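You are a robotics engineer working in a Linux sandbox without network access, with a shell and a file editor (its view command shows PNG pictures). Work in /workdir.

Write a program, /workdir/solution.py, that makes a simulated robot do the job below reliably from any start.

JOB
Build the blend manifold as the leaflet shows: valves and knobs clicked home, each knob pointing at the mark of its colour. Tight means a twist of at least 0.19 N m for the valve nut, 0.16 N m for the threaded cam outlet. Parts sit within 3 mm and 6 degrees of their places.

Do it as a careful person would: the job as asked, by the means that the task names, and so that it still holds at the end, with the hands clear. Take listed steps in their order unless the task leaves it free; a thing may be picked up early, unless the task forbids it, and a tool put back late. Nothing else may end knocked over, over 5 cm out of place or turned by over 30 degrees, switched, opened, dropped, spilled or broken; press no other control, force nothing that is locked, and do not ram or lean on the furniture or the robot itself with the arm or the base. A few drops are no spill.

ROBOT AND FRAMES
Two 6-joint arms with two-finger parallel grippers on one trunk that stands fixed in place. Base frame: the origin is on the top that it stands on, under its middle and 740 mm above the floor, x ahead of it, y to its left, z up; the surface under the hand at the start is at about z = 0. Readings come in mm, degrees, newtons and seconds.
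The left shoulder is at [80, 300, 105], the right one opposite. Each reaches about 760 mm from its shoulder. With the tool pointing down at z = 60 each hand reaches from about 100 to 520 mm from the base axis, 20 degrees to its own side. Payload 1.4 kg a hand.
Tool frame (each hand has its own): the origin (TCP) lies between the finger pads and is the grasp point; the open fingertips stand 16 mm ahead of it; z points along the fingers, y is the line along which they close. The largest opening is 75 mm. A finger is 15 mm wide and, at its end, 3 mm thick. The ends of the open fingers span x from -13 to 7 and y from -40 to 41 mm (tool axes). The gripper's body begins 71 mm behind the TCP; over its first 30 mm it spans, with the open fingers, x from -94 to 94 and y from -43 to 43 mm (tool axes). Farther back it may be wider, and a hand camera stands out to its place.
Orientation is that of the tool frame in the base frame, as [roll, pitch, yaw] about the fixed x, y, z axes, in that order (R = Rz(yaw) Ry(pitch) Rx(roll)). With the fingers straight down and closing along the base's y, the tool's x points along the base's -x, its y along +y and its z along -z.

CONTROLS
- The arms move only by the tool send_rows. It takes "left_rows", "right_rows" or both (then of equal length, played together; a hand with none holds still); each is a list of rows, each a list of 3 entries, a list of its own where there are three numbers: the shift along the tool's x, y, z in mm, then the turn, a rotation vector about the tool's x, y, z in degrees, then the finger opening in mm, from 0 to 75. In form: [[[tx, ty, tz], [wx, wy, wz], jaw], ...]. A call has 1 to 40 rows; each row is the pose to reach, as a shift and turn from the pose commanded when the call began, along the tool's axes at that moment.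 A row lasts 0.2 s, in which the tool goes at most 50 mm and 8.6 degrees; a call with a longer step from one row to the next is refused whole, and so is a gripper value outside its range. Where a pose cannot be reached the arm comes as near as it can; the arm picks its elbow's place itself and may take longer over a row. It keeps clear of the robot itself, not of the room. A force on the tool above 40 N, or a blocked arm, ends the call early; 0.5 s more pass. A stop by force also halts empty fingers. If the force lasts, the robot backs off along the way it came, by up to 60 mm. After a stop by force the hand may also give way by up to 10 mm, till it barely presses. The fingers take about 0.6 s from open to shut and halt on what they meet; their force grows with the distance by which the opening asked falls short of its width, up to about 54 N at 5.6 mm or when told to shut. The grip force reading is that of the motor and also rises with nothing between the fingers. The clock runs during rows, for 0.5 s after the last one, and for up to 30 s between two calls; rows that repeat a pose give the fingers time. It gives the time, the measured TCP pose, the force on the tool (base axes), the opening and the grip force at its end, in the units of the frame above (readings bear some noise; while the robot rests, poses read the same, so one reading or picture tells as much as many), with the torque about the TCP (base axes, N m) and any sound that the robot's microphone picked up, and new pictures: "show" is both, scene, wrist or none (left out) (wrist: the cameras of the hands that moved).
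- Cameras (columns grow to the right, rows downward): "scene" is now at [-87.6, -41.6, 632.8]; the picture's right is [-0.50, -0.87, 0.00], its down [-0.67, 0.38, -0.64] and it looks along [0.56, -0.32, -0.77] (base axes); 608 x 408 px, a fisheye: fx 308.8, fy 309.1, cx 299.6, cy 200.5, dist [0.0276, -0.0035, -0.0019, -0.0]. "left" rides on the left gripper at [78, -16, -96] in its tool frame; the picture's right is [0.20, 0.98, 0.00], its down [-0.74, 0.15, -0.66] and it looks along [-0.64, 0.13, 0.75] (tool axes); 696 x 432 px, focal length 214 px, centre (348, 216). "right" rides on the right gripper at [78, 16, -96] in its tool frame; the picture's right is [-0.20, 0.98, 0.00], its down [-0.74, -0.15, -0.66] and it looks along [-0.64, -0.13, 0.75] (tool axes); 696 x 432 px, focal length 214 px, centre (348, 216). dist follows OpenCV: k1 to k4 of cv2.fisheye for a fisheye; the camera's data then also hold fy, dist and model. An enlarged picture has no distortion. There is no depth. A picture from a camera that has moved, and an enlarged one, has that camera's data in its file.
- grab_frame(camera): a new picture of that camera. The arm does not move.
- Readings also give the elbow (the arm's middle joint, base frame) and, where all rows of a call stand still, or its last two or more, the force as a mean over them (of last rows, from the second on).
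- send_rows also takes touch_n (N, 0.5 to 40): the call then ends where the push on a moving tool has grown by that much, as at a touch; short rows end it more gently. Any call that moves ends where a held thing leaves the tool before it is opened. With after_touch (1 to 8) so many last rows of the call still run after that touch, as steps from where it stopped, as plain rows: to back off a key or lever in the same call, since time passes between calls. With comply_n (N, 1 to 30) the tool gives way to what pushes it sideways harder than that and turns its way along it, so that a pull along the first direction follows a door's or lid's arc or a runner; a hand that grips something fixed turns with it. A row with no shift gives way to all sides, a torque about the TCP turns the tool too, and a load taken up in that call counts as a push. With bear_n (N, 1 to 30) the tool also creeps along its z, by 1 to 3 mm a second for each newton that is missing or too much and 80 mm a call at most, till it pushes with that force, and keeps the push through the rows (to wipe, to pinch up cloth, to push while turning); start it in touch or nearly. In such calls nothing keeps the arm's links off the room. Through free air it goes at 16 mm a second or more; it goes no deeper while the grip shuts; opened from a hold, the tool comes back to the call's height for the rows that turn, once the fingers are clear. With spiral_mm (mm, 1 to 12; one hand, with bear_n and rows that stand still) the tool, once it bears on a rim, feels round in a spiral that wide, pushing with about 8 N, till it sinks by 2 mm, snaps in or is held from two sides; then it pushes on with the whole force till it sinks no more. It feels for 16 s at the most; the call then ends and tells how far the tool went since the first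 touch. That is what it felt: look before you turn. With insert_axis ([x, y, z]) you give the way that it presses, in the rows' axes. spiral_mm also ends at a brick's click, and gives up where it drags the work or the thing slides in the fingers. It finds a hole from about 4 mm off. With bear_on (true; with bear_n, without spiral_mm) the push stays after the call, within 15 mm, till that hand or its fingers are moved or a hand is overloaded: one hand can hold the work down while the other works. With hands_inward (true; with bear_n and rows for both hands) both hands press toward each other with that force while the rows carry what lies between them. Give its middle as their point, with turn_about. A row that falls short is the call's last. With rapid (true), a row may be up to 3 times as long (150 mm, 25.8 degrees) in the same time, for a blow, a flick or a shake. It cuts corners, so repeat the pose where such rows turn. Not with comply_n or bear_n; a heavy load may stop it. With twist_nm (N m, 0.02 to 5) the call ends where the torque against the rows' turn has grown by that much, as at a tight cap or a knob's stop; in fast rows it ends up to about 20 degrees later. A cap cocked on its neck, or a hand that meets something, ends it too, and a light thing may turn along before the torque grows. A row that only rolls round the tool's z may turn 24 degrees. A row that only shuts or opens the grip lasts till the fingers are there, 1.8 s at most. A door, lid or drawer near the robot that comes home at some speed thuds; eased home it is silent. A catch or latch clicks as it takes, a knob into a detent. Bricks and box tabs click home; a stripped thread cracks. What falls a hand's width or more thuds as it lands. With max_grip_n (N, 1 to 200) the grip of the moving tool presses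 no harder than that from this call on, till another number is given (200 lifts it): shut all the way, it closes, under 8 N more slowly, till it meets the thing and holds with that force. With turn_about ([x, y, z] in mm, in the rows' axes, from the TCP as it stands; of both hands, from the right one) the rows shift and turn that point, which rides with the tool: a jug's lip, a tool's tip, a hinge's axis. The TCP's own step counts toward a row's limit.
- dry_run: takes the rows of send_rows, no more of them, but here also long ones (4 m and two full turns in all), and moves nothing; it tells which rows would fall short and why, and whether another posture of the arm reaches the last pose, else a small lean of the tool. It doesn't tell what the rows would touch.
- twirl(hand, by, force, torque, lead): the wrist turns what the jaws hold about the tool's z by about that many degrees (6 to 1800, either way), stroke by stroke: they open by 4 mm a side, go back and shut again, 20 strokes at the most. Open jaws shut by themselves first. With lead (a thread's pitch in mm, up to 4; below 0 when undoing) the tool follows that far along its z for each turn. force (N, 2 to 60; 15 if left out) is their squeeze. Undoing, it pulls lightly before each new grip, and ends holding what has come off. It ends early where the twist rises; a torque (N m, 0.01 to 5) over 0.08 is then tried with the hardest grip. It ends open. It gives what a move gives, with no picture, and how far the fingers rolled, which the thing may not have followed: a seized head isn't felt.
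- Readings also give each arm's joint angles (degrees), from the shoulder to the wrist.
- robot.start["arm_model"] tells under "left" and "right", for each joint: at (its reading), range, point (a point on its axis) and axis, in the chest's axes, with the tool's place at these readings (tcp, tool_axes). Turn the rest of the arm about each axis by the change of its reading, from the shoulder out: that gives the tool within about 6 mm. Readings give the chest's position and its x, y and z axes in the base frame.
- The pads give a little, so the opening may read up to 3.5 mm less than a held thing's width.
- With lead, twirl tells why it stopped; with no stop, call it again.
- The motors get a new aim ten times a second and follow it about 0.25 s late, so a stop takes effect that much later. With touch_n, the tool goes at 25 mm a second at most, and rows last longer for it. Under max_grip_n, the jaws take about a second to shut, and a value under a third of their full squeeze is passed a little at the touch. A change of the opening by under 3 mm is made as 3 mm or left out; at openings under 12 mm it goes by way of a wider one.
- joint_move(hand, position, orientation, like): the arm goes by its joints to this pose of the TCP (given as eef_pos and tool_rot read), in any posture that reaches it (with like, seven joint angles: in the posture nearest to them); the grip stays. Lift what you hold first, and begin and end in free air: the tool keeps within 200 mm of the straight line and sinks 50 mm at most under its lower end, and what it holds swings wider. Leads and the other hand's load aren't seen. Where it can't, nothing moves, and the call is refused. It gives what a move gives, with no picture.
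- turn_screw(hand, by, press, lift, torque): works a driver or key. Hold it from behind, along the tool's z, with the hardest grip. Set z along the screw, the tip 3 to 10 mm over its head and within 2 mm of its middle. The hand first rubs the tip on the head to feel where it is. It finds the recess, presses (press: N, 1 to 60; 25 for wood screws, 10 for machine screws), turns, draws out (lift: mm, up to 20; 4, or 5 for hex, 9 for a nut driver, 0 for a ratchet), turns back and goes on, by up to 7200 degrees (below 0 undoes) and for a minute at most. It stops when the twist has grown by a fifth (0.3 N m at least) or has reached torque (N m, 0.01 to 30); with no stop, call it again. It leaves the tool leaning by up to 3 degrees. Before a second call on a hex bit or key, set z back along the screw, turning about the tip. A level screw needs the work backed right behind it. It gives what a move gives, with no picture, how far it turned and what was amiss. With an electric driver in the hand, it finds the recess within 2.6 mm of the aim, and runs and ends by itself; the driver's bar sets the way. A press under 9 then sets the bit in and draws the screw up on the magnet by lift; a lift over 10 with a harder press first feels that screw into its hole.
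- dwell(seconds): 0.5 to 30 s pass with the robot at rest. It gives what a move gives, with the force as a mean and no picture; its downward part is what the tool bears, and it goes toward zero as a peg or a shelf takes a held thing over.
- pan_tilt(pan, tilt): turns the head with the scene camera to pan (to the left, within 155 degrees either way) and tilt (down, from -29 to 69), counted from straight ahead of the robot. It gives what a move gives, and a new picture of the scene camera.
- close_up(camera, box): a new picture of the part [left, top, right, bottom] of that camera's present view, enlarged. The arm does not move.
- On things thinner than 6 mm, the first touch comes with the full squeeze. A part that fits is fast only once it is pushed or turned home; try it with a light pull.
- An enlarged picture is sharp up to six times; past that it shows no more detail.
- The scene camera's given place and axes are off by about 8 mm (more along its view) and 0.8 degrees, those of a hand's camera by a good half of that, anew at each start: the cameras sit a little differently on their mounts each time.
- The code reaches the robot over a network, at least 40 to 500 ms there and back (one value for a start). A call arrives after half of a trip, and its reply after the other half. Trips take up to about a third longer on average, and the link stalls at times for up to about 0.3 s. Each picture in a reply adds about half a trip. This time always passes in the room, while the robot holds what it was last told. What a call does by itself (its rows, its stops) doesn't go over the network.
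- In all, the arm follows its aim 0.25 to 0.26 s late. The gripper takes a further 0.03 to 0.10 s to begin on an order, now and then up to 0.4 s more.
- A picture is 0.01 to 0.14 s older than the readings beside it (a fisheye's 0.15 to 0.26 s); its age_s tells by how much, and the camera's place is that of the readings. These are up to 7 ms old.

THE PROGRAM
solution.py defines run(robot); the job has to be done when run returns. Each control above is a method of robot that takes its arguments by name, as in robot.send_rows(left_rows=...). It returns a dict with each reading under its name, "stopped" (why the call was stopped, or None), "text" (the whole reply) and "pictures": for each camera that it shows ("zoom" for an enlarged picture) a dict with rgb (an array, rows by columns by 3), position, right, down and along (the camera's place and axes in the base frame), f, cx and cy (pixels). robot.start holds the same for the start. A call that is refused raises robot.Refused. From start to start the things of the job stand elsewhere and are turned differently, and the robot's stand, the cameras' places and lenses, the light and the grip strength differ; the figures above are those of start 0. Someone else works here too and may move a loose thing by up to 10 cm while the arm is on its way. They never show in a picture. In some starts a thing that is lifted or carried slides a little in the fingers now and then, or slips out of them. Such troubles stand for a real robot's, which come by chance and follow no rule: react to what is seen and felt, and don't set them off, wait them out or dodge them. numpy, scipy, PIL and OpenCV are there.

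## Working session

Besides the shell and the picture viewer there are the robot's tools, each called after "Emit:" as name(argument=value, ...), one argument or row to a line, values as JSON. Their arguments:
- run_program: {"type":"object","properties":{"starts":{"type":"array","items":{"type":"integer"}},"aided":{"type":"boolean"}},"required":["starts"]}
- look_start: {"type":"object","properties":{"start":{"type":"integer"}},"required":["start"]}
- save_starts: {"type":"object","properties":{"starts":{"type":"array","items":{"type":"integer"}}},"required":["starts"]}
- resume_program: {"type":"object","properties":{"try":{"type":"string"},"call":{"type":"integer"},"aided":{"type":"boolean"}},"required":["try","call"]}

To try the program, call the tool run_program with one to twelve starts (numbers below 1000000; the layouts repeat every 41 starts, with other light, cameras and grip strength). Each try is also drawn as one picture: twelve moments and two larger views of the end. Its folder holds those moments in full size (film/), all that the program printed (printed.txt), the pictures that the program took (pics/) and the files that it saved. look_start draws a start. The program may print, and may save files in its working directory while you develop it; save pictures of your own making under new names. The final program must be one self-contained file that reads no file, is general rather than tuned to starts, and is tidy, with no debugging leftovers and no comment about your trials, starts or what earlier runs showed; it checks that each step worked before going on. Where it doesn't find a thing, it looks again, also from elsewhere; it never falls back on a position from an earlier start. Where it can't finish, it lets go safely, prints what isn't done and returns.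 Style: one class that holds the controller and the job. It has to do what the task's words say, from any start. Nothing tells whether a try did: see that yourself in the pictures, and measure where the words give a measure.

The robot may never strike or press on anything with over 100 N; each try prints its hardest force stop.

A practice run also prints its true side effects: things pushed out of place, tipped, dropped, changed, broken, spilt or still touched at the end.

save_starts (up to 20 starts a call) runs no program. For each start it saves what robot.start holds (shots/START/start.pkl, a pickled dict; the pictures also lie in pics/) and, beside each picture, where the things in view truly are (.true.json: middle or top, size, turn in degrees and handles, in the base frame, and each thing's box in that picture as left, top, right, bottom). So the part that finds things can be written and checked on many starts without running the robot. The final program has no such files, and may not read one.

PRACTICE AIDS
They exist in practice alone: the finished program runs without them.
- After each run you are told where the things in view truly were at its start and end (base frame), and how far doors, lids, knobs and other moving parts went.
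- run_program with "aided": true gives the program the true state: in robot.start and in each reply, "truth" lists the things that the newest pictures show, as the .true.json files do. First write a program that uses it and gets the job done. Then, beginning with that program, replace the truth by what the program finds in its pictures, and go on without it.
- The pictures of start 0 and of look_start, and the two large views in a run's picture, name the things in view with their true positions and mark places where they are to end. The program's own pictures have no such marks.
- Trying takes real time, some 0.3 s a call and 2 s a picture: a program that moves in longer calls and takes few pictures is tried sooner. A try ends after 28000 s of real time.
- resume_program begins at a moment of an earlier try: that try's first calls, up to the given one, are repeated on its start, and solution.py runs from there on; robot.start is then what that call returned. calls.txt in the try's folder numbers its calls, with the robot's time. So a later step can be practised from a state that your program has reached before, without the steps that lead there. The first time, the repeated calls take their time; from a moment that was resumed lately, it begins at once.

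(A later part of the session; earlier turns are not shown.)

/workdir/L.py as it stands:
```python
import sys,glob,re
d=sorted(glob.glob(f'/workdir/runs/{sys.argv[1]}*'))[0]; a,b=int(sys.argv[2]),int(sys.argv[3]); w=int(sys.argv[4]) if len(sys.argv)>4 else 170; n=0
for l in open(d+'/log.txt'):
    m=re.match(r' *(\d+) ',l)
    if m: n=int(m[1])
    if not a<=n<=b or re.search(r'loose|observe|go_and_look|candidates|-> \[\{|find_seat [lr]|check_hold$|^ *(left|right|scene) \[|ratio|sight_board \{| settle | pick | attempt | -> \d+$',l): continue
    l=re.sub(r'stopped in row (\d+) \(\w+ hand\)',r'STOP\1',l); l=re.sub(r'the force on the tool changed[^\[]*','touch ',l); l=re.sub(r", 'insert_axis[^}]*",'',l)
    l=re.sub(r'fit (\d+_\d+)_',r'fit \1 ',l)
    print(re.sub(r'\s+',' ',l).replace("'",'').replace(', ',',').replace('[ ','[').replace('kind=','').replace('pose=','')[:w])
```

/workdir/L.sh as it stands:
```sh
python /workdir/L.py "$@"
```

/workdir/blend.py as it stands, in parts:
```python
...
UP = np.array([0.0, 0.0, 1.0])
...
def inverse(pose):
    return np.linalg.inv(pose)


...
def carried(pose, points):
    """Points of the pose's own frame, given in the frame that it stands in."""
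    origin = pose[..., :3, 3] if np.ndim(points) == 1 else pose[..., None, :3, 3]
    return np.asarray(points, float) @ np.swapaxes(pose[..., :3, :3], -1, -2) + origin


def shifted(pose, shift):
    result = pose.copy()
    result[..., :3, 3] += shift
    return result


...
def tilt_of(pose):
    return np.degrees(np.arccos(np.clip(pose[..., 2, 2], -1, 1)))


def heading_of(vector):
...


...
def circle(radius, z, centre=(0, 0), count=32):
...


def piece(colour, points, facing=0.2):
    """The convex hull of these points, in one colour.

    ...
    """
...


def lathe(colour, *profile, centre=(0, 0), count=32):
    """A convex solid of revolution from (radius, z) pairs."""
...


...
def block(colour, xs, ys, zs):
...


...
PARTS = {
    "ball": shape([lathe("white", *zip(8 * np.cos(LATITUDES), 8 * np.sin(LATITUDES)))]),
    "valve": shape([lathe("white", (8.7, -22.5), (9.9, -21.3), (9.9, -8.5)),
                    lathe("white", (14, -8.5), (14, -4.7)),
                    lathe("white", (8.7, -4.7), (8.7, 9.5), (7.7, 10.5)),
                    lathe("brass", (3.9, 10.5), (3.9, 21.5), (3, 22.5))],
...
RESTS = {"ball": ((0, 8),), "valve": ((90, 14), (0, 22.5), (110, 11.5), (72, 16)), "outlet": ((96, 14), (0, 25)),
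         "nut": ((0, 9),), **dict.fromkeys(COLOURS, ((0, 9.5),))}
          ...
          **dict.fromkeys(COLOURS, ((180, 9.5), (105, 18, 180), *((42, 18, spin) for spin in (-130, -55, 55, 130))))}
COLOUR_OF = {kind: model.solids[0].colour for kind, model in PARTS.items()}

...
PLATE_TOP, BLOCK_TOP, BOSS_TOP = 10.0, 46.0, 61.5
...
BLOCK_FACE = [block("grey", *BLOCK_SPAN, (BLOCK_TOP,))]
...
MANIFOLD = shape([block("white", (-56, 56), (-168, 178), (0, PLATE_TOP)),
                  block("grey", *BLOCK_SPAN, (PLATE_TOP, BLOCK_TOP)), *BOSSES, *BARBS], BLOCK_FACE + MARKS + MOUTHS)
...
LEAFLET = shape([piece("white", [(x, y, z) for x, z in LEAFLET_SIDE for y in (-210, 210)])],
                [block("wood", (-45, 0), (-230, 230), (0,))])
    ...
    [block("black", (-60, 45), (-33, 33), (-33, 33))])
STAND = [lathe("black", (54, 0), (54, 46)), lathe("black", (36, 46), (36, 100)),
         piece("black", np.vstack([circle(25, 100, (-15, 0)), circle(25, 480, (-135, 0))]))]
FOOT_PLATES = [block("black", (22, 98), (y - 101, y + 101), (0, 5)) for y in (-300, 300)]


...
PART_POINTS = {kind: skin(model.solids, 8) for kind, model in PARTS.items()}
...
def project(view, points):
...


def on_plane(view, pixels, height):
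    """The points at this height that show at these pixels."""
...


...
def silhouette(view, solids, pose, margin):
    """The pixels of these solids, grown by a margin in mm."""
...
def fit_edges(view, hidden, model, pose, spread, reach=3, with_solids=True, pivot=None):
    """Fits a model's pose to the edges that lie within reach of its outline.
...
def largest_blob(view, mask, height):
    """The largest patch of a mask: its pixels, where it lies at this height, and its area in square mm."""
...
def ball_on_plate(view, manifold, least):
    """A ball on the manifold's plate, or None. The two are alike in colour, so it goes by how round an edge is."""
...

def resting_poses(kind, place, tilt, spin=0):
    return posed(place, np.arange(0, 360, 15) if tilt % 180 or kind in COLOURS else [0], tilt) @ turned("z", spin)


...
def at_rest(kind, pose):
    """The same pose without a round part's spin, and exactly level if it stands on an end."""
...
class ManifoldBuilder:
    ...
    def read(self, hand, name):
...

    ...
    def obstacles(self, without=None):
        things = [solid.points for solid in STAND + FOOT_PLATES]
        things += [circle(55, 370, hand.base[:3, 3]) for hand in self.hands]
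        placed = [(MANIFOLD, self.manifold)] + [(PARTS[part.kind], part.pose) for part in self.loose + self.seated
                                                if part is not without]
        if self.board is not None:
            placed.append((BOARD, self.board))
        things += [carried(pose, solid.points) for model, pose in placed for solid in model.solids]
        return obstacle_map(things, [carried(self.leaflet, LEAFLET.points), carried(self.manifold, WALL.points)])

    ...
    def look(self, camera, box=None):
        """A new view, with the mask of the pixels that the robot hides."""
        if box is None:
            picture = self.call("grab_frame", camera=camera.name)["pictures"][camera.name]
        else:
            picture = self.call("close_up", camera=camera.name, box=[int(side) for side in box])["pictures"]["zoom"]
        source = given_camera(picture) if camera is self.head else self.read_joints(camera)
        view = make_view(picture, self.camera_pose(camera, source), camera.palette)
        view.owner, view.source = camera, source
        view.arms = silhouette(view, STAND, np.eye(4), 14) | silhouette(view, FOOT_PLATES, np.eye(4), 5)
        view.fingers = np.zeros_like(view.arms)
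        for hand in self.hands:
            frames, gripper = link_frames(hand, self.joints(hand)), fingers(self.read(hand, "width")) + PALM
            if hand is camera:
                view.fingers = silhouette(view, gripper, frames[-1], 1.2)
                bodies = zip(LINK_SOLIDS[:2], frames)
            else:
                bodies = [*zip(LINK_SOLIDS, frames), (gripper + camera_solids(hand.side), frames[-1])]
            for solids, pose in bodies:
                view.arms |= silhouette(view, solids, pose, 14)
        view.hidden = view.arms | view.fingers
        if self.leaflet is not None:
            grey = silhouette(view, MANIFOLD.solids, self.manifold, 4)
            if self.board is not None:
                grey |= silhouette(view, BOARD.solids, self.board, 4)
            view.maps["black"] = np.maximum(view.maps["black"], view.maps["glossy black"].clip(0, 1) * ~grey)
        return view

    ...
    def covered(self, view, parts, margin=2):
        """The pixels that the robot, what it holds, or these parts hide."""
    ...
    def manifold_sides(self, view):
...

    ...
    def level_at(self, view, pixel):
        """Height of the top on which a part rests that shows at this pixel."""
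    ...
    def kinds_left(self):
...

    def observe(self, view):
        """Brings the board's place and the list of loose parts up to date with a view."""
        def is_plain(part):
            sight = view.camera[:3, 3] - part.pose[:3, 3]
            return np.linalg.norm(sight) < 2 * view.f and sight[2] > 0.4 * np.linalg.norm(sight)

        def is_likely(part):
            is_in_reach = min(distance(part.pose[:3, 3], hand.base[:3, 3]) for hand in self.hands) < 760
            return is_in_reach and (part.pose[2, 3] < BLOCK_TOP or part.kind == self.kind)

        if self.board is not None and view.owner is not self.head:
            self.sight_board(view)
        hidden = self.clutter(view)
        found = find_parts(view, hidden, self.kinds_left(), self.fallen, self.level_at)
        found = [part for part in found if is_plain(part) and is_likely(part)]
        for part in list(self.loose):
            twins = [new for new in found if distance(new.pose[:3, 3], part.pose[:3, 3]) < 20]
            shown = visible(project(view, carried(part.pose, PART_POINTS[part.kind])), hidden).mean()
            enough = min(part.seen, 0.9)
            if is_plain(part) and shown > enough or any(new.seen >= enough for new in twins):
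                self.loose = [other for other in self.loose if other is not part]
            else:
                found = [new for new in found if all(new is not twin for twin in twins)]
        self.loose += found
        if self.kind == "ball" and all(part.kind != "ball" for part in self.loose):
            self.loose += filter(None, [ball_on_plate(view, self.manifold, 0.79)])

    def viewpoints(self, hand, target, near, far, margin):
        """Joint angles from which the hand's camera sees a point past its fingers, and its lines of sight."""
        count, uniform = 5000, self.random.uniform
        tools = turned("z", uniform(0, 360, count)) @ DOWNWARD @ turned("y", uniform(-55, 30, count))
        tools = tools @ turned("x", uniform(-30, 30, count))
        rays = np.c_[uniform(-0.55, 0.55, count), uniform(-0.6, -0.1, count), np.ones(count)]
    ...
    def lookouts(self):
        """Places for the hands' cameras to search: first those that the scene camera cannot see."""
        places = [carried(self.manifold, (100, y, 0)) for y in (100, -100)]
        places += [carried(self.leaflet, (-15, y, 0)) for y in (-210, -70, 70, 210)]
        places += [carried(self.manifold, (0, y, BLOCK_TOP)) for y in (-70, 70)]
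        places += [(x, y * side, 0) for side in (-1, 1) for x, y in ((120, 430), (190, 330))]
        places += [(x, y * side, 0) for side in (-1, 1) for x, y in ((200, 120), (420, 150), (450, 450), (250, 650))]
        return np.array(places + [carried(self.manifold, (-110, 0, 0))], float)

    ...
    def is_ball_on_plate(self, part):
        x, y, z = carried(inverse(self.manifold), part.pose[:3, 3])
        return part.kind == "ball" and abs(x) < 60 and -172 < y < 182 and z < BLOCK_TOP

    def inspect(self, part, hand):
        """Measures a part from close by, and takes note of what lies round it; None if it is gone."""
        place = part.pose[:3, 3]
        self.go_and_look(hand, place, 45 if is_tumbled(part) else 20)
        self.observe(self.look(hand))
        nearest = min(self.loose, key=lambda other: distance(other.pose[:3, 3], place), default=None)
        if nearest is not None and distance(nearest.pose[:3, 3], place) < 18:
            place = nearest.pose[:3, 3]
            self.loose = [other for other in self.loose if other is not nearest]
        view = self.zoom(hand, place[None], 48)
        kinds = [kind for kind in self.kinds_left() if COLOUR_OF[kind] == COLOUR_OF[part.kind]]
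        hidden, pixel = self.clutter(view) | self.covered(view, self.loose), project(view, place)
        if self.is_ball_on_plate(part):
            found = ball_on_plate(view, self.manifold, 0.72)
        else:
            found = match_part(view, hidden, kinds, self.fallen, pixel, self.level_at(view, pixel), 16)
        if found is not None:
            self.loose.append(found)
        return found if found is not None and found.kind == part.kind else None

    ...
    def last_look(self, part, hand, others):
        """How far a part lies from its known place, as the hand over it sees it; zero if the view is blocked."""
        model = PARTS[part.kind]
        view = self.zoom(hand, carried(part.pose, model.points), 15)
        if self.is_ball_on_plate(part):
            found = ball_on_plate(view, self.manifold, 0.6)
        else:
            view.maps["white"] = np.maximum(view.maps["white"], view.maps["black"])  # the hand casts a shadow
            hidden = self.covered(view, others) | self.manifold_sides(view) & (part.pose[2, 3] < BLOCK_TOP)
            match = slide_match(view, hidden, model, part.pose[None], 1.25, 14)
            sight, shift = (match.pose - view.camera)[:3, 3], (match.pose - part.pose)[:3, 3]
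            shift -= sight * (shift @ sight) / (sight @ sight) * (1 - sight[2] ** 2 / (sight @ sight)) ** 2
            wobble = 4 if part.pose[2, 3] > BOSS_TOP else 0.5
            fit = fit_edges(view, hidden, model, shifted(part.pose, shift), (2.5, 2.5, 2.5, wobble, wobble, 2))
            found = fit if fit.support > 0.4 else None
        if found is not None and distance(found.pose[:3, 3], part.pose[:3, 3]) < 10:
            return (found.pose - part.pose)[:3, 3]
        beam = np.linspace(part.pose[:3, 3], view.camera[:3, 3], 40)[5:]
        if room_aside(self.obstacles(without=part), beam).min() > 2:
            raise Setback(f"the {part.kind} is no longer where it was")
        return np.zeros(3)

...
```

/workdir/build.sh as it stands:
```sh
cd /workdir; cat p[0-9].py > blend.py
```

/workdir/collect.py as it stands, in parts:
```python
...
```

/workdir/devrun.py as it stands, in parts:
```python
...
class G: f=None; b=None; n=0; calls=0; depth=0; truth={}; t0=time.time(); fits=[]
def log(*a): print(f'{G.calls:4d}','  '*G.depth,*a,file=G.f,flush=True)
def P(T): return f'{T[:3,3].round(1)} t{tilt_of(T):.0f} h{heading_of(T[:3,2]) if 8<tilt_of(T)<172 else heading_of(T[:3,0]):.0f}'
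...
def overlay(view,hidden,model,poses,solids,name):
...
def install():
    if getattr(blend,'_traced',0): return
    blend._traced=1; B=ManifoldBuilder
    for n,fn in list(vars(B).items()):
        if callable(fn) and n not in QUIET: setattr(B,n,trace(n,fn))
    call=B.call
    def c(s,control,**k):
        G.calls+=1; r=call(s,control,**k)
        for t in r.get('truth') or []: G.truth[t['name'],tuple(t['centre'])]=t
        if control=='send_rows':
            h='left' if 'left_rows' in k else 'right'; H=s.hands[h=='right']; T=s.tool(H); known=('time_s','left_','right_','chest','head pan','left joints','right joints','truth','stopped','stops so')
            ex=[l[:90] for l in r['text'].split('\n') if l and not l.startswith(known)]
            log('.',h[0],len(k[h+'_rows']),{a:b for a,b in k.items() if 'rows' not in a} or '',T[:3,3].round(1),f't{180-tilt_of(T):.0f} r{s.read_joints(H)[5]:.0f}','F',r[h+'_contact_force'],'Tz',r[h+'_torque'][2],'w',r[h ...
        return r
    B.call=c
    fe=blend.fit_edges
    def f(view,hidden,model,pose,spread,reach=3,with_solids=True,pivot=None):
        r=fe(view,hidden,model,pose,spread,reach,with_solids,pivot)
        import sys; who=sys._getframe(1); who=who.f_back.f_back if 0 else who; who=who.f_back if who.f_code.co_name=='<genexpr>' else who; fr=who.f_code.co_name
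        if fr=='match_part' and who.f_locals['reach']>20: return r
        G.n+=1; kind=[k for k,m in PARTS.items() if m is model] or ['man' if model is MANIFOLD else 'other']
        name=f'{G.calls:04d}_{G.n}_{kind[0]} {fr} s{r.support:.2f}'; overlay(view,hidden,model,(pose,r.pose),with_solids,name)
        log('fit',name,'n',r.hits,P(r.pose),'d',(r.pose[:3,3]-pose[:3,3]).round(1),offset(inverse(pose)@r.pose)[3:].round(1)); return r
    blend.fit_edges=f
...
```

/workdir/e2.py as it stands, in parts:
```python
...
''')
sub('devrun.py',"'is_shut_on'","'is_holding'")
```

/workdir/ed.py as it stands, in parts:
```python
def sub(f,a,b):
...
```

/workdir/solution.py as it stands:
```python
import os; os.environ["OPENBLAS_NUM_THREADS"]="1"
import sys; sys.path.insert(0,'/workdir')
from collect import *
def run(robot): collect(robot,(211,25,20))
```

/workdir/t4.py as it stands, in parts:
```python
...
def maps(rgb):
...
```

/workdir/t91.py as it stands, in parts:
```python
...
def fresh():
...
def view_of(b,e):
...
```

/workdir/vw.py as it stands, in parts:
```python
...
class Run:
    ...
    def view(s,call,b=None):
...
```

View /workdir/m1.png

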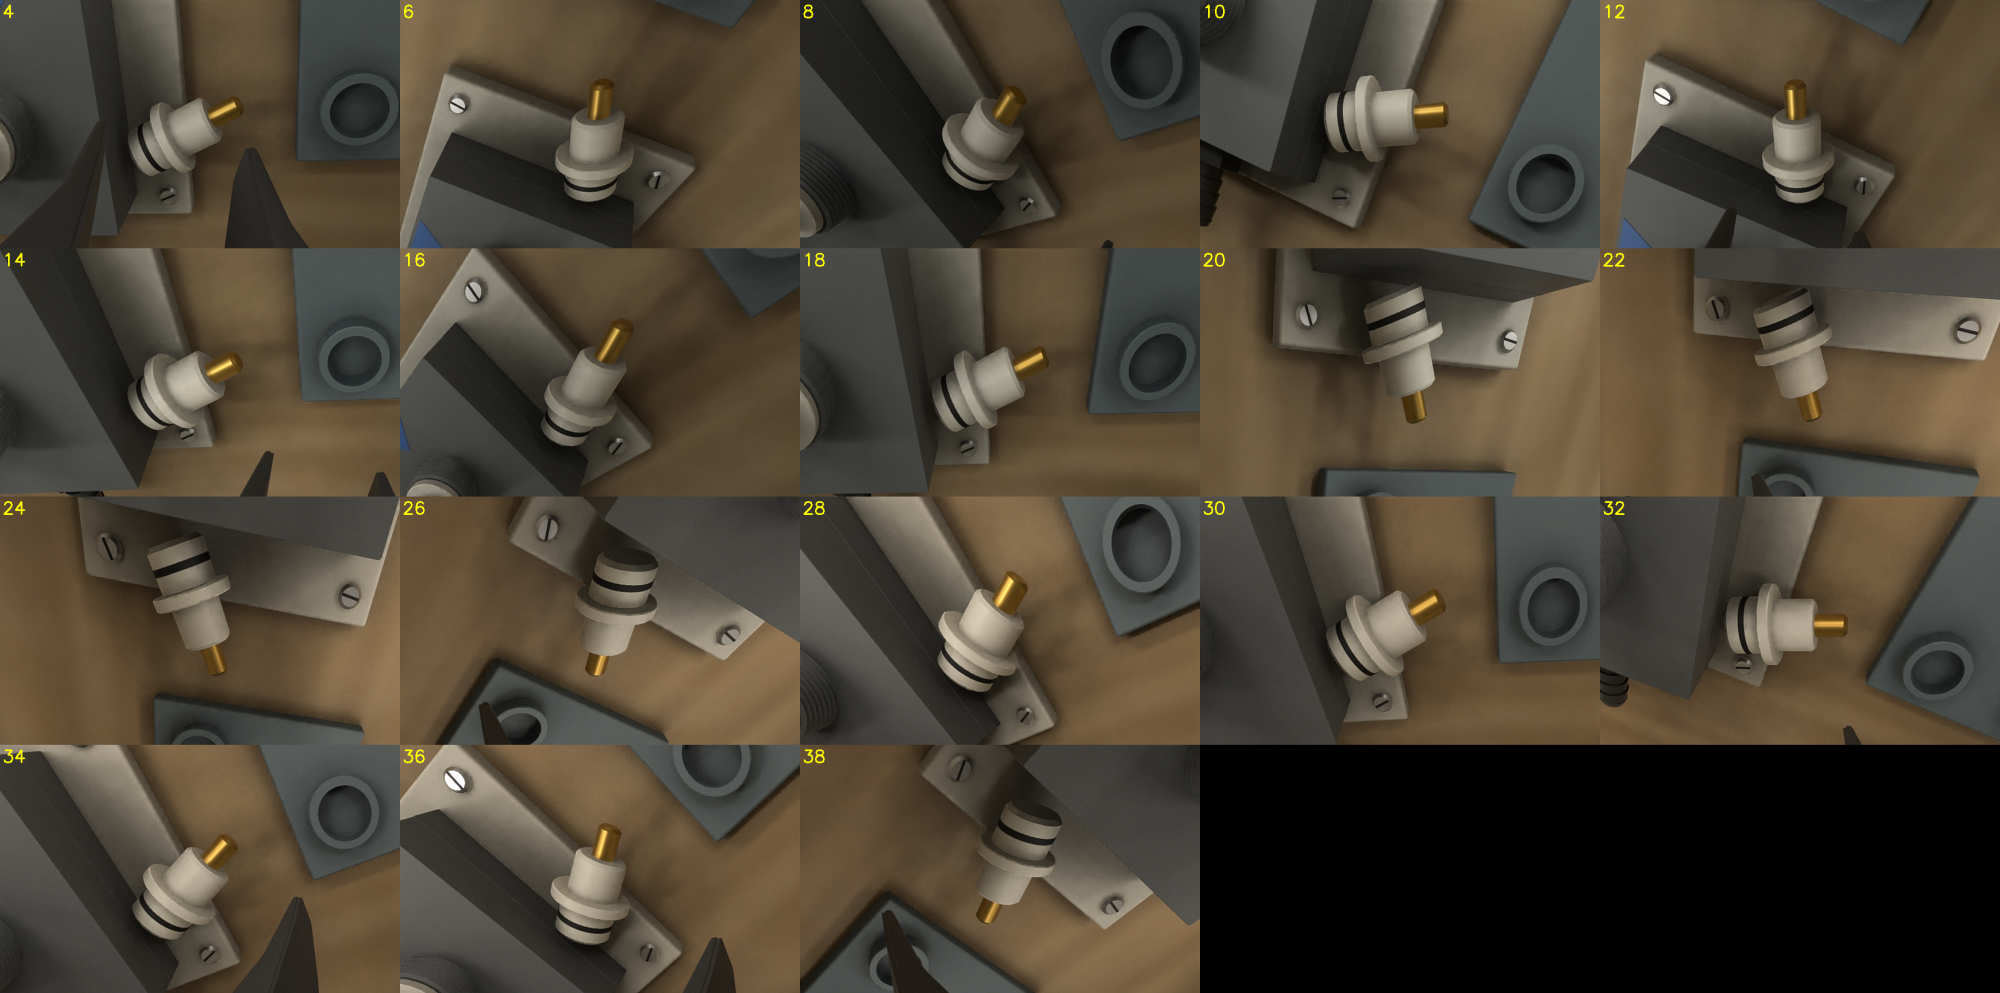

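```bash
cd /workdir; cat > t93.py <<'E'
import sys,time
sys.argv=sys.argv[:1]+['blend']+sys.argv[1:]
src=open('t91.py').read().split("if __name__")[0]; exec(src)
def valve_on_plate(view, hidden, manifold):
    near = silhouette(view, MANIFOLD.solids[:1], manifold, 25) & ~silhouette(view, MARKS, manifold, 4)
    _, stem, area = largest_blob(view, (view.maps["brass"] > 0.55) & near & ~hidden, 18)
    if area < 25:
        return None,area
    fits = []
    for tilt, height in ((90, 24), (72, 21), (110, 16)):
        for pose in resting_poses("valve", (0, 0, height), tilt):
            tip = carried(pose, 16.5 * UP)
            pose = shifted(pose, on_plane(view, project(view, stem), tip[2]) - tip)
            fits.append(fit_edges(view, hidden, PARTS["valve"], pose, (4, 4, 5, 8, 8, 12)))
    fits.sort(key=lambda fit: -fit.hits)
    best=fits[0]
    again=fit_edges(view, hidden, PARTS["valve"], best.pose, (4, 4, 5, 8, 8, 12))
    return [again]+fits,area
for i,e in enumerate(V):
    b=fresh(); v=view_of(b,e); t=time.time()
    f,area=valve_on_plate(v,b.covered(v,b.seated,4),b.manifold)
    print(f"{i:2d} {e['what']} a{area:4.0f}",*([f"| {x.pose[:3,3]-truth} t{tilt_of(x.pose):.0f} h{heading_of(x.pose[:3,2]):.0f} s{x.support:.2f} n{x.hits}" for x in f[:2]] if f else []),f'{time.time()-t:.1f}s')
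E
python t93.py
```

```text
 0 head a  89 | [ 3.7 -3.7 -5. ] t90 h114 s0.71 n86 | [ 2.2 -3.3 -2.5] t86 h117 s0.59 n88 0.5s
 1 head a  92 | [ 2.2 -2.1 -3.5] t90 h115 s0.70 n85 | [ 0.8 -1.3 -1.3] t82 h118 s0.62 n91 0.5s
 2 head a 153 | [ -27.5 -355.5   -3.9] t70 h-160 s0.26 n37 | [ -27.3 -355.5   -4.2] t72 h-158 s0.30 n43 0.4s
 3 head a 162 | [ -27.1 -385.5   -8.9] t109 h117 s0.11 n13 | [ -26.8 -385.    -9.1] t109 h117 s0.24 n34 0.5s
 4 wide a  96 | [ 0.6 -5.2 -1.3] t89 h115 s0.62 n94 | [ 0.6 -5.1 -1.2] t89 h115 s0.63 n94 0.5s
 5 zoom a 103 | [ 0.3 -4.9  0.1] t90 h115 s0.88 n105 | [ 0.2 -4.8  0.4] t90 h114 s0.89 n106 0.5s
 6 wide a  97 | [-0.2 -3.3  2.2] t88 h114 s0.77 n107 | [-0.  -3.5  1.8] t88 h114 s0.78 n109 0.5s
 7 zoom a 105 | [-0.  -3.4  1.8] t88 h114 s0.91 n126 | [ 0.1 -3.7  1.3] t88 h114 s0.90 n125 0.5s
 8 wide a 103 | [ 1.1 -2.7  2.4] t88 h115 s0.76 n100 | [ 1.1 -2.9  2.1] t88 h114 s0.77 n102 0.5s
 9 zoom a 107 | [ 1.1 -2.6  2.3] t88 h115 s0.88 n115 | [ 1.2 -2.8  1.9] t88 h115 s0.88 n115 0.5s
10 wide a  96 | [ 0.6 -4.  -0. ] t89 h114 s0.77 n92 | [ 0.7 -3.2  1.3] t86 h114 s0.69 n102 0.4s
11 zoom a 101 | [ 0.6 -3.7  0.5] t90 h114 s0.93 n110 | [ 0.6 -3.8 -1. ] t84 h114 s0.87 n126 0.5s
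12 wide a 100 | [ 0.7 -3.8  1.7] t89 h114 s0.74 n106 | [ 0.7 -4.   1.5] t89 h114 s0.74 n106 0.5s
13 zoom a 106 | [ 0.9 -3.9  1.2] t88 h114 s0.91 n128 | [ 0.9 -3.9  1.2] t88 h114 s0.91 n128 0.5s
14 wide a 103 | [ 1.2 -3.5  1.5] t89 h115 s0.74 n106 | [ 1.2 -3.5  1.5] t89 h115 s0.76 n109 0.4s
15 zoom a 107 | [ 1.5 -3.8  1.1] t89 h115 s0.88 n121 | [ 1.6 -3.8  1. ] t89 h115 s0.88 n121 0.5s
16 wide a 103 | [-0.4 -3.8  0.8] t89 h114 s0.81 n116 | [-0.4 -3.8  0.6] t89 h114 s0.80 n115 0.5s
17 zoom a 106 | [-0.3 -3.9  0.3] t89 h115 s0.86 n123 | [-0.3 -3.9  0.2] t89 h115 s0.86 n123 0.5s
18 wide a  99 | [ 2.3 -3.6 -1. ] t89 h115 s0.81 n98 | [ 2.6 -3.6 -1.5] t88 h116 s0.79 n95 0.5s
19 zoom a 102 | [ 1.5 -3.4  0.7] t90 h115 s0.88 n106 | [ 1.4 -3.4  0.7] t90 h115 s0.86 n105 0.5s
20 wide a  70 | [ 0.9 -3.7 -0.8] t89 h115 s0.64 n79 | [-0.8 -3.9 -3.1] t89 h114 s0.63 n80 0.4s
21 zoom a  77 | [-3.5 -4.2 -6.7] t88 h113 s0.73 n91 | [-2.3 -4.  -5.1] t89 h113 s0.62 n77 0.5s
22 wide a  52 | [ 1.9 -4.4 -2.5] t91 h115 s0.66 n82 | [ 1.6 -5.1 -0.6] t91 h115 s0.63 n77 0.4s
23 zoom a  60 | [ 1.4 -6.2  3.4] t92 h114 s0.70 n85 | [ 1.4 -6.1  3.2] t92 h114 s0.70 n85 0.4s
24 wide a  52 | [ 0.7 -2.4 -1.6] t81 h116 s0.57 n71 | [ 0.4 -2.5 -1.9] t80 h116 s0.60 n75 0.4s
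25 zoom a  56 | [ 0.2 -3.7  1.1] t91 h114 s0.77 n95 | [ 0.2 -3.7  1. ] t91 h114 s0.80 n98 0.5s
26 wide a  32 | [-22.7   6.1   3.5] t84 h18 s0.39 n54 | [-23.2   6.1   2.4] t84 h19 s0.39 n56 0.4s
27 zoom a  37 | [ 1.8 -4.1  3.1] t91 h115 s0.60 n69 | [ 1.3 -3.9  2.4] t91 h115 s0.62 n71 0.4s
28 wide a  98 | [ 1.3 -3.7  1.1] t88 h114 s0.79 n116 | [ 1.3 -3.8  1. ] t89 h114 s0.80 n117 0.4s
29 zoom a 103 | [ 1.3 -4.   0.5] t89 h114 s0.92 n132 | [ 1.3 -4.   0.5] t89 h114 s0.91 n131 0.4s
30 wide a  96 | [ 0.8 -3.6 -0.3] t88 h115 s0.77 n92 | [ 0.7 -3.6 -0.2] t88 h115 s0.74 n88 0.4s
31 zoom a 103 | [ 0.4 -3.3  1. ] t90 h115 s0.92 n108 | [ 0.4 -3.3  1. ] t90 h115 s0.92 n108 0.5s
32 wide a  93 | [ 1.5 -3.7 -0.2] t89 h115 s0.82 n101 | [ 1.5 -3.7 -0.2] t89 h115 s0.83 n102 0.4s
33 zoom a  95 | [ 1.  -3.7  0.6] t90 h115 s0.88 n107 | [ 1.  -3.7  0.5] t90 h115 s0.89 n108 0.5s
34 wide a  97 | [ 1.8 -3.6  1.1] t89 h115 s0.75 n110 | [ 1.8 -3.7  1. ] t89 h115 s0.75 n110 0.5s
35 zoom a 104 | [ 1.9 -3.7  1. ] t89 h114 s0.93 n137 | [ 1.9 -3.7  1. ] t89 h114 s0.93 n137 0.5s
36 wide a  61 | [ 1.4 -3.4  0.8] t89 h114 s0.78 n114 | [ 1.4 -3.5  0.7] t89 h114 s0.78 n115 0.5s
37 zoom a 102 | [ 1.5 -3.7  0.2] t89 h114 s0.95 n137 | [ 1.5 -3.7  0.2] t89 h114 s0.95 n137 0.5s
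38 wide a  35 | [ 1.  -2.9  1.6] t91 h116 s0.44 n53 | [ 0.2 -2.6  0.4] t90 h115 s0.48 n57 0.5s
39 zoom a  44 | [ 1.1 -2.8  1.5] t91 h115 s0.51 n59 | [ 1.1 -2.9  1.6] t91 h115 s0.49 n57 0.5s
```

```bash
cd /workdir; cat ed.py; cat > e5.py <<'E'
from ed import sub
sub('p3.py','''def resting_poses(kind, place, tilt, spin=0):''','''def valve_at_plate(view, hidden, manifold):
    """A valve on or against the manifold's plate, or None. It is told from the plate by its stem and its edges."""
    near = silhouette(view, MANIFOLD.solids[:1], manifold, 25) & ~silhouette(view, BLOCK_FACE, manifold, 0)
    _, stem, area = largest_blob(view, (view.maps["brass"] > 0.55) & near & ~hidden, 18)
    if area < 25:
        return None
    poses = np.vstack([resting_poses("valve", (0, 0, level + height), tilt)
                       for tilt, height in RESTS["valve"] for level in (0, PLATE_TOP)])
    stems = carried(poses, STEM_MIDDLE * UP)
    poses = shifted(poses, on_plane(view, project(view, stem), stems[:, 2:]) - stems)
    for _ in range(2):
        best = max((fit_edges(view, hidden, PARTS["valve"], pose, (4, 4, 3, 8, 8, 12)) for pose in poses),
                   key=lambda fit: fit.hits)
        poses = [best.pose]
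    return Record(kind="valve", pose=at_rest("valve", best.pose), seen=1) if best.support > 0.5 else None


def resting_poses(kind, place, tilt, spin=0):''')
sub('p1.py','''COLOUR_OF = {kind''','''STEM_MIDDLE = 16.5
COLOUR_OF = {kind''')
sub('p5.py','''            self.loose += filter(None, [ball_on_plate(view, self.manifold, 0.79)])
''','''            self.loose += filter(None, [ball_on_plate(view, self.manifold, 0.79)])
        if "valve" in self.kinds_left():
            self.loose += filter(None, [self.valve_at_plate(view)])

    def valve_at_plate(self, view):
        return valve_at_plate(view, self.covered(view, self.seated + self.loose, 4), self.manifold)
''')
sub('p6.py','''self.level_at(view, pixel), 16)
''','''self.level_at(view, pixel), 16)
        if part.kind == "valve" and (found is None or found.seen < 0.8):
            found = self.valve_at_plate(view) or found
''')
sub('p6.py','''            hidden = self.covered(view, others) | self.manifold_sides(view) & (part.pose[2, 3] < BLOCK_TOP)
''','''            blocked = self.covered(view, others)
            hidden = blocked | self.manifold_sides(view) & (part.pose[2, 3] < BLOCK_TOP)
            hidden |= silhouette(view, LEAFLET.solids, self.leaflet, 4)
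''')
sub('p6.py','''            fit = fit_edges(view, hidden, model, shifted(part.pose, shift), (2.5, 2.5, 2.5, wobble, wobble, 2))
            found = fit if fit.support > 0.4 else None
''','''            fits = [fit_edges(view, mask, model, pose, (2.5, 2.5, 2.5, wobble, wobble, 2))
                    for mask, pose in ((hidden, shifted(part.pose, shift)), (blocked, part.pose))]
            found = max((fit for fit in fits if fit.support > 0.4), key=lambda fit: fit.hits, default=None)
''')
sub('p5.py','''        view.arms = silhouette(view, STAND, np.eye(4), 14) | silhouette(view, FOOT_PLATES, np.eye(4), 5)
''','''        view.arms = silhouette(view, MAST, np.eye(4), 14) | silhouette(view, FEET, np.eye(4), 5)
''')
sub('p5.py','STAND + FOOT_PLATES','MAST + FEET')
sub('p1.py','''STAND = [lathe("black", (54, 0), (54, 46)), lathe("black", (36, 46), (36, 100)),
         piece("black", np.vstack([circle(25, 100, (-15, 0)), circle(25, 480, (-135, 0))]))]
FOOT_PLATES = [block("black", (22, 98), (y - 101, y + 101), (0, 5)) for y in (-300, 300)]
''','''MAST = [lathe("black", (36, 46), (36, 100)),
        piece("black", np.vstack([circle(25, 100, (-15, 0)), circle(25, 480, (-135, 0))]))]
FEET = [lathe("black", (54, 0), (54, 46))] + [block("black", (22, 98), (y - 101, y + 101), (0, 5)) for y in (-300, 300)]
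''')
sub('p6.py','((120, 430), (190, 330))]','((120, 430), (190, 330), (60, 90))]')
E
python e5.py; sh build.sh; awk 'length>120' blend.py; python t91.py
```

```text
def sub(f,a,b):
    s=open(f).read(); assert s.count(a)==1,(f,a,s.count(a)); open(f,'w').write(s.replace(a,b))
 0 head valve [ 5.6 -3.8 -8.7] t90 h114 seen1.00 m0.00             
 1 head valve [  5.5  -1.8 -10.6] t91 h114 seen1.00 m0.00          
 2 head valve [  7.3  -2.2 -11.5] t92 h112 seen1.00 m0.00          
 3 head -                                                          
 4 wide valve [ 0.7 -5.2 -1.3] t89 h115 seen1.00 m0.00              | valve [ 0.3 -4.9  0.2] t90 h115 seen1.00 m0.00
 6 wide valve [-0.1 -3.5  1.9] t88 h114 seen1.00 m0.00              | valve [ 0.1 -3.6  1.5] t88 h114 seen1.00 m0.00
 8 wide valve [ 1.1 -2.8  2.2] t88 h115 seen1.00 m0.00              | valve [ 1.1 -2.6  2.2] t88 h115 seen1.00 m0.00
10 wide valve [ 0.6 -3.9  0.1] t89 h114 seen1.00 m0.00              | valve [ 0.6 -3.6  0.8] t90 h114 seen1.00 m0.00
12 wide valve [ 0.7 -3.8  1.8] t89 h114 seen1.00 m0.00              | valve [ 0.9 -3.9  1.2] t88 h114 seen1.00 m0.00
14 wide valve [ 1.3 -3.6  1.3] t90 h115 seen1.00 m0.00              | valve [ 1.5 -3.8  1.1] t89 h115 seen1.00 m0.00
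16 wide valve [-0.4 -3.8  0.7] t89 h114 seen1.00 m0.00              | valve [-0.3 -3.9  0.3] t89 h115 seen1.00 m0.00
18 wide valve [ 2.3 -3.6 -0.9] t89 h115 seen1.00 m0.00              | valve [ 1.8 -3.5  0. ] t90 h115 seen1.00 m0.00
20 wide valve [ 1.2 -3.7 -0.2] t90 h115 seen1.00 m0.00              | valve [-3.6 -4.2 -6.8] t88 h113 seen1.00 m0.00
22 wide valve [ 2.7 -2.2 -9.9] t89 h115 seen0.45 m1.27              | valve [  1.5  -1.7 -10.5] t85 h115 seen1.00 m0.00
24 wide valve [ 1.8 -1.2 -9.9] t90 h114 seen0.47 m1.21              | valve [ 1.2 -1.5 -6.5] t88 h116 seen1.00 m0.00
26 wide valve [-7.4  0.2 -9.9] t92 h111 seen0.46 m1.19              | valve [ 1.3 -3.8  2.3] t91 h115 seen1.00 m0.00
28 wide valve [ 1.3 -3.7  1.3] t88 h114 seen1.00 m0.00              | valve [ 1.3 -4.   0.5] t89 h114 seen1.00 m0.00
30 wide valve [ 0.7 -3.6 -0.2] t88 h115 seen1.00 m0.00              | valve [ 0.4 -3.3  1.2] t90 h115 seen1.00 m0.00
32 wide valve [ 1.5 -3.7 -0.2] t89 h115 seen1.00 m0.00              | valve [ 1.  -3.7  0.6] t90 h115 seen1.00 m0.00
34 wide valve [ 1.9 -3.7  0.8] t89 h115 seen1.00 m0.00              | valve [ 1.9 -3.7  1. ] t89 h114 seen1.00 m0.00
36 wide valve [ 1.4 -3.5  0.7] t89 h114 seen1.00 m0.00              | valve [ 1.5 -3.7  0.2] t89 h114 seen1.00 m0.00
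38 wide valve [ -7.1   0.1 -10.1] t92 h112 seen0.41 m1.25           | valve [-5.2 -0.5 -7.7] t88 h113 seen1.00 m0.00
```

```bash
cd /workdir; cat > e6.py <<'E'
from ed import sub
sub('p3.py','''    for _ in range(2):
        best = max((fit_edges(view, hidden, PARTS["valve"], pose, (4, 4, 3, 8, 8, 12)) for pose in poses),
                   key=lambda fit: fit.hits)
        poses = [best.pose]
''','''    fits = [fit_edges(view, hidden, PARTS["valve"], pose, (4, 4, 3, 8, 8, 12)) for pose in poses]
    best = max(fits, key=lambda fit: fit.support * min(fit.hits / 60, 1)
               - 0.04 * depth_in_plate(manifold, carried(fit.pose, PART_POINTS["valve"])).max(initial=1))
''')
sub('p3.py','''def valve_at_plate(''','''def depth_in_plate(manifold, points):
    """How deep each point lies in the manifold's plate; below zero outside it."""
    x, y, z = carried(inverse(manifold), points).T
    return np.min([56 - abs(x), y + 168, 178 - y, PLATE_TOP - z], axis=0)


def valve_at_plate(''')
sub('p6.py','''        x, y, z = carried(inverse(self.manifold), part.pose[:3, 3])
        return part.kind == "ball" and abs(x) < 60 and -172 < y < 182 and z < BLOCK_TOP
''','''        is_over_plate = depth_in_plate(self.manifold, part.pose[:3, 3] * (1, 1, 0)) > -4
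        return part.kind == "ball" and is_over_plate and part.pose[2, 3] < BLOCK_TOP
''')
E
python e6.py; sh build.sh; awk 'length>120' blend.py; python t91.py
```

```text
 0 head valve [ 1.4 -3.6 -0.8] t90 h114 seen1.00 m0.00             
 1 head valve [ 2.3 -1.9 -3.7] t107 h107 seen1.00 m0.00            
 2 head valve [ 1.4 -3.5 -0.3] t93 h112 seen1.00 m0.00             
 3 head -                                                          
 4 wide valve [ 0.6 -5.2 -1.1] t89 h115 seen1.00 m0.00              | valve [ 0.3 -4.9  0.2] t90 h114 seen1.00 m0.00
 6 wide valve [ 0.1 -3.8  1.4] t89 h114 seen1.00 m0.00              | valve [ 0.2 -3.8  1.1] t88 h114 seen1.00 m0.00
 8 wide valve [ 1.2 -3.2  1.7] t89 h115 seen1.00 m0.00              | valve [ 1.2 -2.9  1.9] t88 h115 seen1.00 m0.00
10 wide valve [ 0.6 -4.  -0.1] t89 h114 seen1.00 m0.00              | valve [ 0.6 -3.9  0. ] t89 h114 seen1.00 m0.00
12 wide valve [ 0.7 -4.   1.4] t90 h114 seen1.00 m0.00              | valve [ 0.9 -4.   1. ] t89 h114 seen1.00 m0.00
14 wide valve [ 2.  -4.   0.3] t91 h114 seen1.00 m0.00              | valve [ 1.6 -3.9  1. ] t89 h115 seen1.00 m0.00
16 wide valve [-0.4 -3.8  0.6] t89 h114 seen1.00 m0.00              | valve [-0.3 -3.9  0.2] t89 h115 seen1.00 m0.00
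18 wide valve [ 2.2 -3.5 -0.7] t89 h115 seen1.00 m0.00              | valve [ 2.5 -3.5 -1.5] t89 h115 seen1.00 m0.00
20 wide valve [ 0.3 -3.7 -1.5] t89 h114 seen1.00 m0.00              | valve [ 1.3 -3.8 -0. ] t90 h115 seen1.00 m0.00
22 wide valve [ 2.7 -2.2 -9.9] t89 h115 seen0.45 m1.27              | valve [ 1.4 -6.   2.7] t92 h114 seen1.00 m0.00
24 wide valve [ 1.8 -1.2 -9.9] t90 h114 seen0.47 m1.21              | valve [ 0.2 -3.7  1. ] t91 h114 seen1.00 m0.00
26 wide valve [-7.4  0.2 -9.9] t92 h111 seen0.46 m1.19              | valve [ 0.6 -3.4  1.2] t91 h115 seen1.00 m0.00
28 wide valve [ 1.4 -3.3  2. ] t86 h114 seen1.00 m0.00              | valve [ 1.3 -4.   0.5] t89 h114 seen1.00 m0.00
30 wide valve [ 1.2 -3.7 -1.5] t92 h114 seen1.00 m0.00              | valve [ 0.5 -3.3  0.9] t90 h115 seen1.00 m0.00
32 wide valve [ 1.4 -3.7 -0.1] t89 h115 seen1.00 m0.00              | valve [ 1.  -3.7  0.5] t90 h115 seen1.00 m0.00
34 wide valve [ 1.7 -3.5  1.9] t86 h115 seen1.00 m0.00              | valve [ 2.  -3.7  0.9] t89 h114 seen1.00 m0.00
36 wide valve [ 1.4 -2.8  2.4] t86 h114 seen1.00 m0.00              | valve [ 1.5 -3.7  0.2] t89 h114 seen1.00 m0.00
38 wide valve [ -7.1   0.1 -10.1] t92 h112 seen0.41 m1.25           | valve [ 0.2 -2.5  0.3] t90 h115 seen1.00 m0.00
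```

```bash
cd /workdir; python - <<'E'
from ed import sub
sub('devrun.py',"""        if fr=='match_part' and who.f_locals['reach']>20: return r
""","""        if fr=='<listcomp>': who=who.f_back; fr=who.f_code.co_name
        if fr=='valve_at_plate' or fr=='match_part' and who.f_locals['reach']>20: return r
""")
sub('devrun.py',"QUIET={","QUIET={'valve_at_plate',")
sub('devrun.py',"""    fe=blend.fit_edges
""","""    vp=blend.valve_at_plate
    def v(view,hidden,manifold):
        r=vp(view,hidden,manifold)
        if r: G.n+=1; name=f'{G.calls:04d}_{G.n}_valve at_plate'; overlay(view,hidden,PARTS['valve'],(r.pose,r.pose),True,name); log('AT_PLATE',name,view.owner.name,P(r.pose))
        return r
    blend.valve_at_plate=v
    fe=blend.fit_edges
""")
E
python --version; grep pan_tilt runs/075_start34/calls.txt | awk '{printf "%s ",$1}' | cut -c1-400; echo; ls runs/076_start34/state_*; cp stub_job.txt solution.py
```

```text
Python 3.13.15
3 5 7 80 82 84 86 88 90 92 215 217 219 221 223 225 227 333 335 337 339 341 343 345 420 422 424 426 428 430 432 504 506 508 510 512 514 516 518 520 522 524 526 528 530 586 588 590 592 594 596 598 651 653 655 657 659 661 663 735 737 739 741 743 745 747 820 822 824 826 828 830 832 834 836 838 840 842 844 846 918 920 922 924 926 928 930 1004 1006 1008 1010 1012 1014 1016 1018 1020 1022 1024 1026 1028 

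runs/076_start34/state_0_93.pkl
runs/076_start34/state_10_684.pkl
runs/076_start34/state_11_713.pkl
runs/076_start34/state_12_811.pkl
runs/076_start34/state_13_929.pkl
runs/076_start34/state_1_117.pkl
runs/076_start34/state_2_138.pkl
runs/076_start34/state_3_160.pkl
runs/076_start34/state_4_208.pkl
runs/076_start34/state_5_262.pkl
runs/076_start34/state_6_316.pkl
runs/076_start34/state_7_416.pkl
runs/076_start34/state_8_510.pkl
runs/076_start34/state_9_651.pkl
```

```bash
cd /workdir; echo "076_start34 263" > resume.txt; sed -i 's/job(robot,13)/job(robot,6)/' solution.py; cat solution.py | tail -1
```

```text
def run(robot): job(robot,6)
```

Emit:
resume_program(
  try="075_start34",
  call=346,
)

```text
start 34: the program ran to its end; ended at 1131 s after 154 calls; force stops 0; side effects: none; picture: runs/078_start34/film.png
truly, at the start (base frame, mm): check ball middle [372.0, -50.0, 8.0], turned 144.0 degrees; metering valve middle [295.0, 206.0, 14.0], turned 134.0 degrees; blue knob middle [303.0, -681.0, 10.0], turned -32.0 degrees; metering valve middle [383.0, 134.0, 14.0], turned -39.0 degrees; valve nut middle [425.0, -215.0, 9.0], turned 73.0 degrees; yellow knob middle [272.0, -426.0, 10.0], turned 148.0 degrees; metering valve middle [276.0, 39.0, 23.0], turned -138.0 degrees; valve nut middle [80.0, -562.0, 9.0], turned 132.0 degrees; green knob middle [242.0, -544.0, 10.0], turned 155.0 degrees; threaded cam outlet middle [389.0, 34.0, 14.0], turned 59.0 degrees; leaflet middle [584.0, -129.0, 133.0], turned -91.0 degrees; manifold parts board middle [280.0, 95.0, 9.0], turned -90.0 degrees
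truly, at the end (base frame, mm): metering valve middle [300.0, -167.0, 70.0], turned -174.0 degrees; valve nut middle [172.0, -433.0, 9.0], turned 166.0 degrees; blue knob middle [303.0, -681.0, 10.0], turned -32.0 degrees; metering valve middle [300.0, -242.0, 70.0], turned -102.0 degrees; valve nut middle [425.0, -215.0, 9.0], turned 73.0 degrees; yellow knob middle [272.0, -426.0, 10.0], turned 148.0 degrees; metering valve middle [300.0, -92.0, 70.0], turned 132.0 degrees; valve nut middle [80.0, -562.0, 9.0], turned 132.0 degrees; green knob middle [242.0, -544.0, 10.0], turned 155.0 degrees; threaded cam outlet middle [389.0, 34.0, 14.0], turned 59.0 degrees
```

```bash
cd /workdir; sh L.sh 078_start34 263 420 170 | grep -vE "sight_board" | grep -E "^ *[0-9]+ [a-zA-Z=-]|stop|short|guard|clear" | cut -c1-160 | head -60
```

```text
 263 === STEP 5 (valve,-37.5) t 740.4 real 0 
 263 bring valve -37.50 None 
 263 plan {valve [291.9 207.3 13.8] t91 h133} -37.50 
 263 -> {hand=left hold=[-7.1 -0. 15.1] t120 h-0 stage=[140. -100. 16.] t72 h180 cost=13.58} 
 263 inspect {valve [291.9 207.3 13.8] t91 h133} left 
 267 survey 
 322 plan {valve [61.2 20.8 11.5] t110 h-17} -37.50 
 322 -> {hand=right hold=[-7.1 -0. 17.1] t120 h-0 stage=[150. 0. 16.] t72 h-135 cost=15.88} 
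 322 inspect {valve [61.2 20.8 11.5] t110 h-17} right 
 329 fit 0329_4 valve match_part s0.76 n 53 [61.6 20.6 14.3] t91 h-20 d [-1.5 1. 0.3] [5.5 1. 0.5] 
 329 fit 0329_5 valve match_part s0.94 n 68 [61.3 20.8 12.2] t110 h-18 d [0.4 -0.2 0.7] [2.7 0. 0.9] 
 329 -> {valve [61.3 20.8 12.2] t110 h-18} 
 329 plan {valve [61.3 20.8 12.2] t110 h-18} -37.50 
 329 -> {hand=left hold=[5.3 -0. 13.9] t100 h-180 stage=[150. 0. 16.] t72 h-135 cost=13.53} 
 329 inspect {valve [61.3 20.8 12.2] t110 h-18} left 
 336 fit 0336_7 valve match_part s0.83 n 58 [62.8 22.3 14. ] t93 h-13 d [-0. 0.3 -0. ] [-2.4 3.1 -0.8] 
 336 fit 0336_8 valve match_part s0.95 n 63 [61.9 21.8 11.8] t110 h-17 d [-0.4 0.4 0.3] [2.3 0.4 -0. ] 
 336 -> {valve [61.9 21.8 11.8] t110 h-17} 
 336 plan {valve [61.9 21.8 11.8] t110 h-17} -37.50 
 336 -> {hand=left hold=[5.3 -0. 11.9] t100 h-180 stage=[120. 100. 16.] t72 h-90 cost=11.65} 
 337 last_look {valve [61.9 21.8 11.8] t110 h-17} left [{nut [423.3 -214.2 9.1] t0 h0} {nut [80.4 -562. 9.4] t0 h0} {nut [171.9 -433.2 9.5] t0 h0} {blue [304.8 
 338 fit 0338_9 valve last_look s1.00 n 52 [61.5 22.3 11.9] t110 h-18 d [0.9 0.3 0.1] [0.4 -0.1 0.1] 
 338 fit 0338_10 valve last_look s1.00 n 52 [61.5 22.3 11.9] t110 h-18 d [-0.4 0.5 0.1] [0.4 -0.1 0.1] 
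 338 -> [-0.4 0.5 0.1] 
 347 fit 0347_11 valve check_hold s0.90 n 37 [11.1 0.6 -7.1] t2 h-180 d [-0.4 0.6 0.3] [-0.7 -1.8 -0. ] 
 347 set_down [120. 100. 16.] t72 h-90 
 349 fit 0349_12 valve check_hold s0.36 n 28 [11.4 0.5 -7. ] t1 h-180 d [0.1 -0.1 -0.2] [0.3 0.9 0. ] 
 352 let_go left 35.40 
 354 -> {valve [120. 100. 16.] t72 h-90} 
 354 plan {valve [120. 100. 16.] t72 h-90} -37.50 
 354 -> {hand=right hold=[-1.6 -0. 15.4] t160 h-0 stage=None cost=3.95} 
 354 inspect {valve [120. 100. 16.] t72 h-90} right 
 361 fit 0361_14 valve match_part s0.87 n 111 [117.7 86.9 14.5] t103 h-94 d [0.7 0.8 0.5] [3.6 13.1 -1.5] 
 361 fit 0361_15 valve match_part s0.97 n 119 [118.2 87.8 12.6] t110 h-92 d [-0.2 -0.6 1.1] [2.1 0.3 2.4] 
 361 -> {valve [118.2 87.8 12.6] t110 h-92} 
 361 plan {valve [118.2 87.8 12.6] t110 h-92} -37.50 
 361 -> {hand=left hold=[6.3 -0. 9.9] t80 h-180 stage=[150. 10. 16.] t72 h-90 cost=9.89} 
 361 inspect {valve [118.2 87.8 12.6] t110 h-92} left 
 368 fit 0368_16 valve match_part s0.84 n 88 [117.6 88.4 13.1] t110 h-92 d [-0.5 0.8 -0.9] [2.2 19.8 0.4] 
 368 fit 0368_17 valve match_part s0.88 n 90 [117.7 88.4 12.3] t111 h-92 d [-0.1 0.4 0.8] [1.8 0.9 0.4] 
 368 fit 0368_18 valve match_part s0.50 n 62 [117.3 88.5 15.7] t65 h-104 d [0.6 0.9 -0.3] [-1.1 -7. 2.3] 
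 368 -> {valve [117.7 88.4 12.3] t111 h-92} 
 368 plan {valve [117.7 88.4 12.3] t111 h-92} -37.50 
 368 -> {hand=left hold=[6.3 -0. 9.9] t80 h-180 stage=[140. 0. 16.] t72 h-135 cost=8.92} 
 369 last_look {valve [117.7 88.4 12.3] t111 h-92} left [{nut [423.3 -214.2 9.1] t0 h0} {nut [80.4 -562. 9.4] t0 h0} {nut [171.9 -433.2 9.5] t0 h0} {blue [304.8
 370 fit 0370_19 valve last_look s0.99 n 101 [117.5 89.5 12.8] t111 h-92 d [-0. -0.2 0.5] [0.2 0.2 0.1] 
 370 fit 0370_20 valve last_look s0.99 n 101 [117.5 89.5 12.8] t111 h-92 d [-0.3 1.1 0.5] [0.2 0.2 0.1] 
 370 -> [-0.3 1.1 0.5] 
 375 fit 0375_21 valve check_hold s0.88 n 57 [9.6 0.2 -5.2] t1 h180 d [-0.8 0.2 -0.6] [0.8 -0.7 0. ] 
 375 set_down [140. 0. 16.] t72 h-135 
 377 fit 0377_22 valve check_hold s0.30 n 20 [10. 0.4 -4.9] t1 h180 d [0.3 0.2 0.2] [-0.7 0.8 -0. ] 
 380 let_go left 35.40 
 382 -> {valve [140. 0. 16.] t72 h-135} 
 382 plan {valve [140. 0. 16.] t72 h-135} -37.50 
 382 -> {hand=right hold=[-1.6 -0. 15.4] t160 h-0 stage=None cost=3.95} 
 382 inspect {valve [140. 0. 16.] t72 h-135} right 
 389 fit 0389_24 valve match_part s0.91 n 122 [146.5 -5.1 16.2] t72 h-129 d [-0.1 -1. 2.2] [-5.9 -18.3 0.8] 
 389 fit 0389_25 valve match_part s0.40 n 50 [146.7 -4.1 11.8] t111 h-138 d [-0.2 -0.8 0.3] [2.8 1. 1.4] 
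 389 fit 0389_26 valve match_part s0.89 n 119 [146.4 -5.4 17.1] t71 h-129 d [0. -0.6 1.1] [-5.8 -1. 1. ] 
 389 -> {valve [146.5 -5.1 16.2] t72 h-129} 
```

```bash
cd /workdir; cp stub_job.txt solution.py
```

```text
(no output)
```

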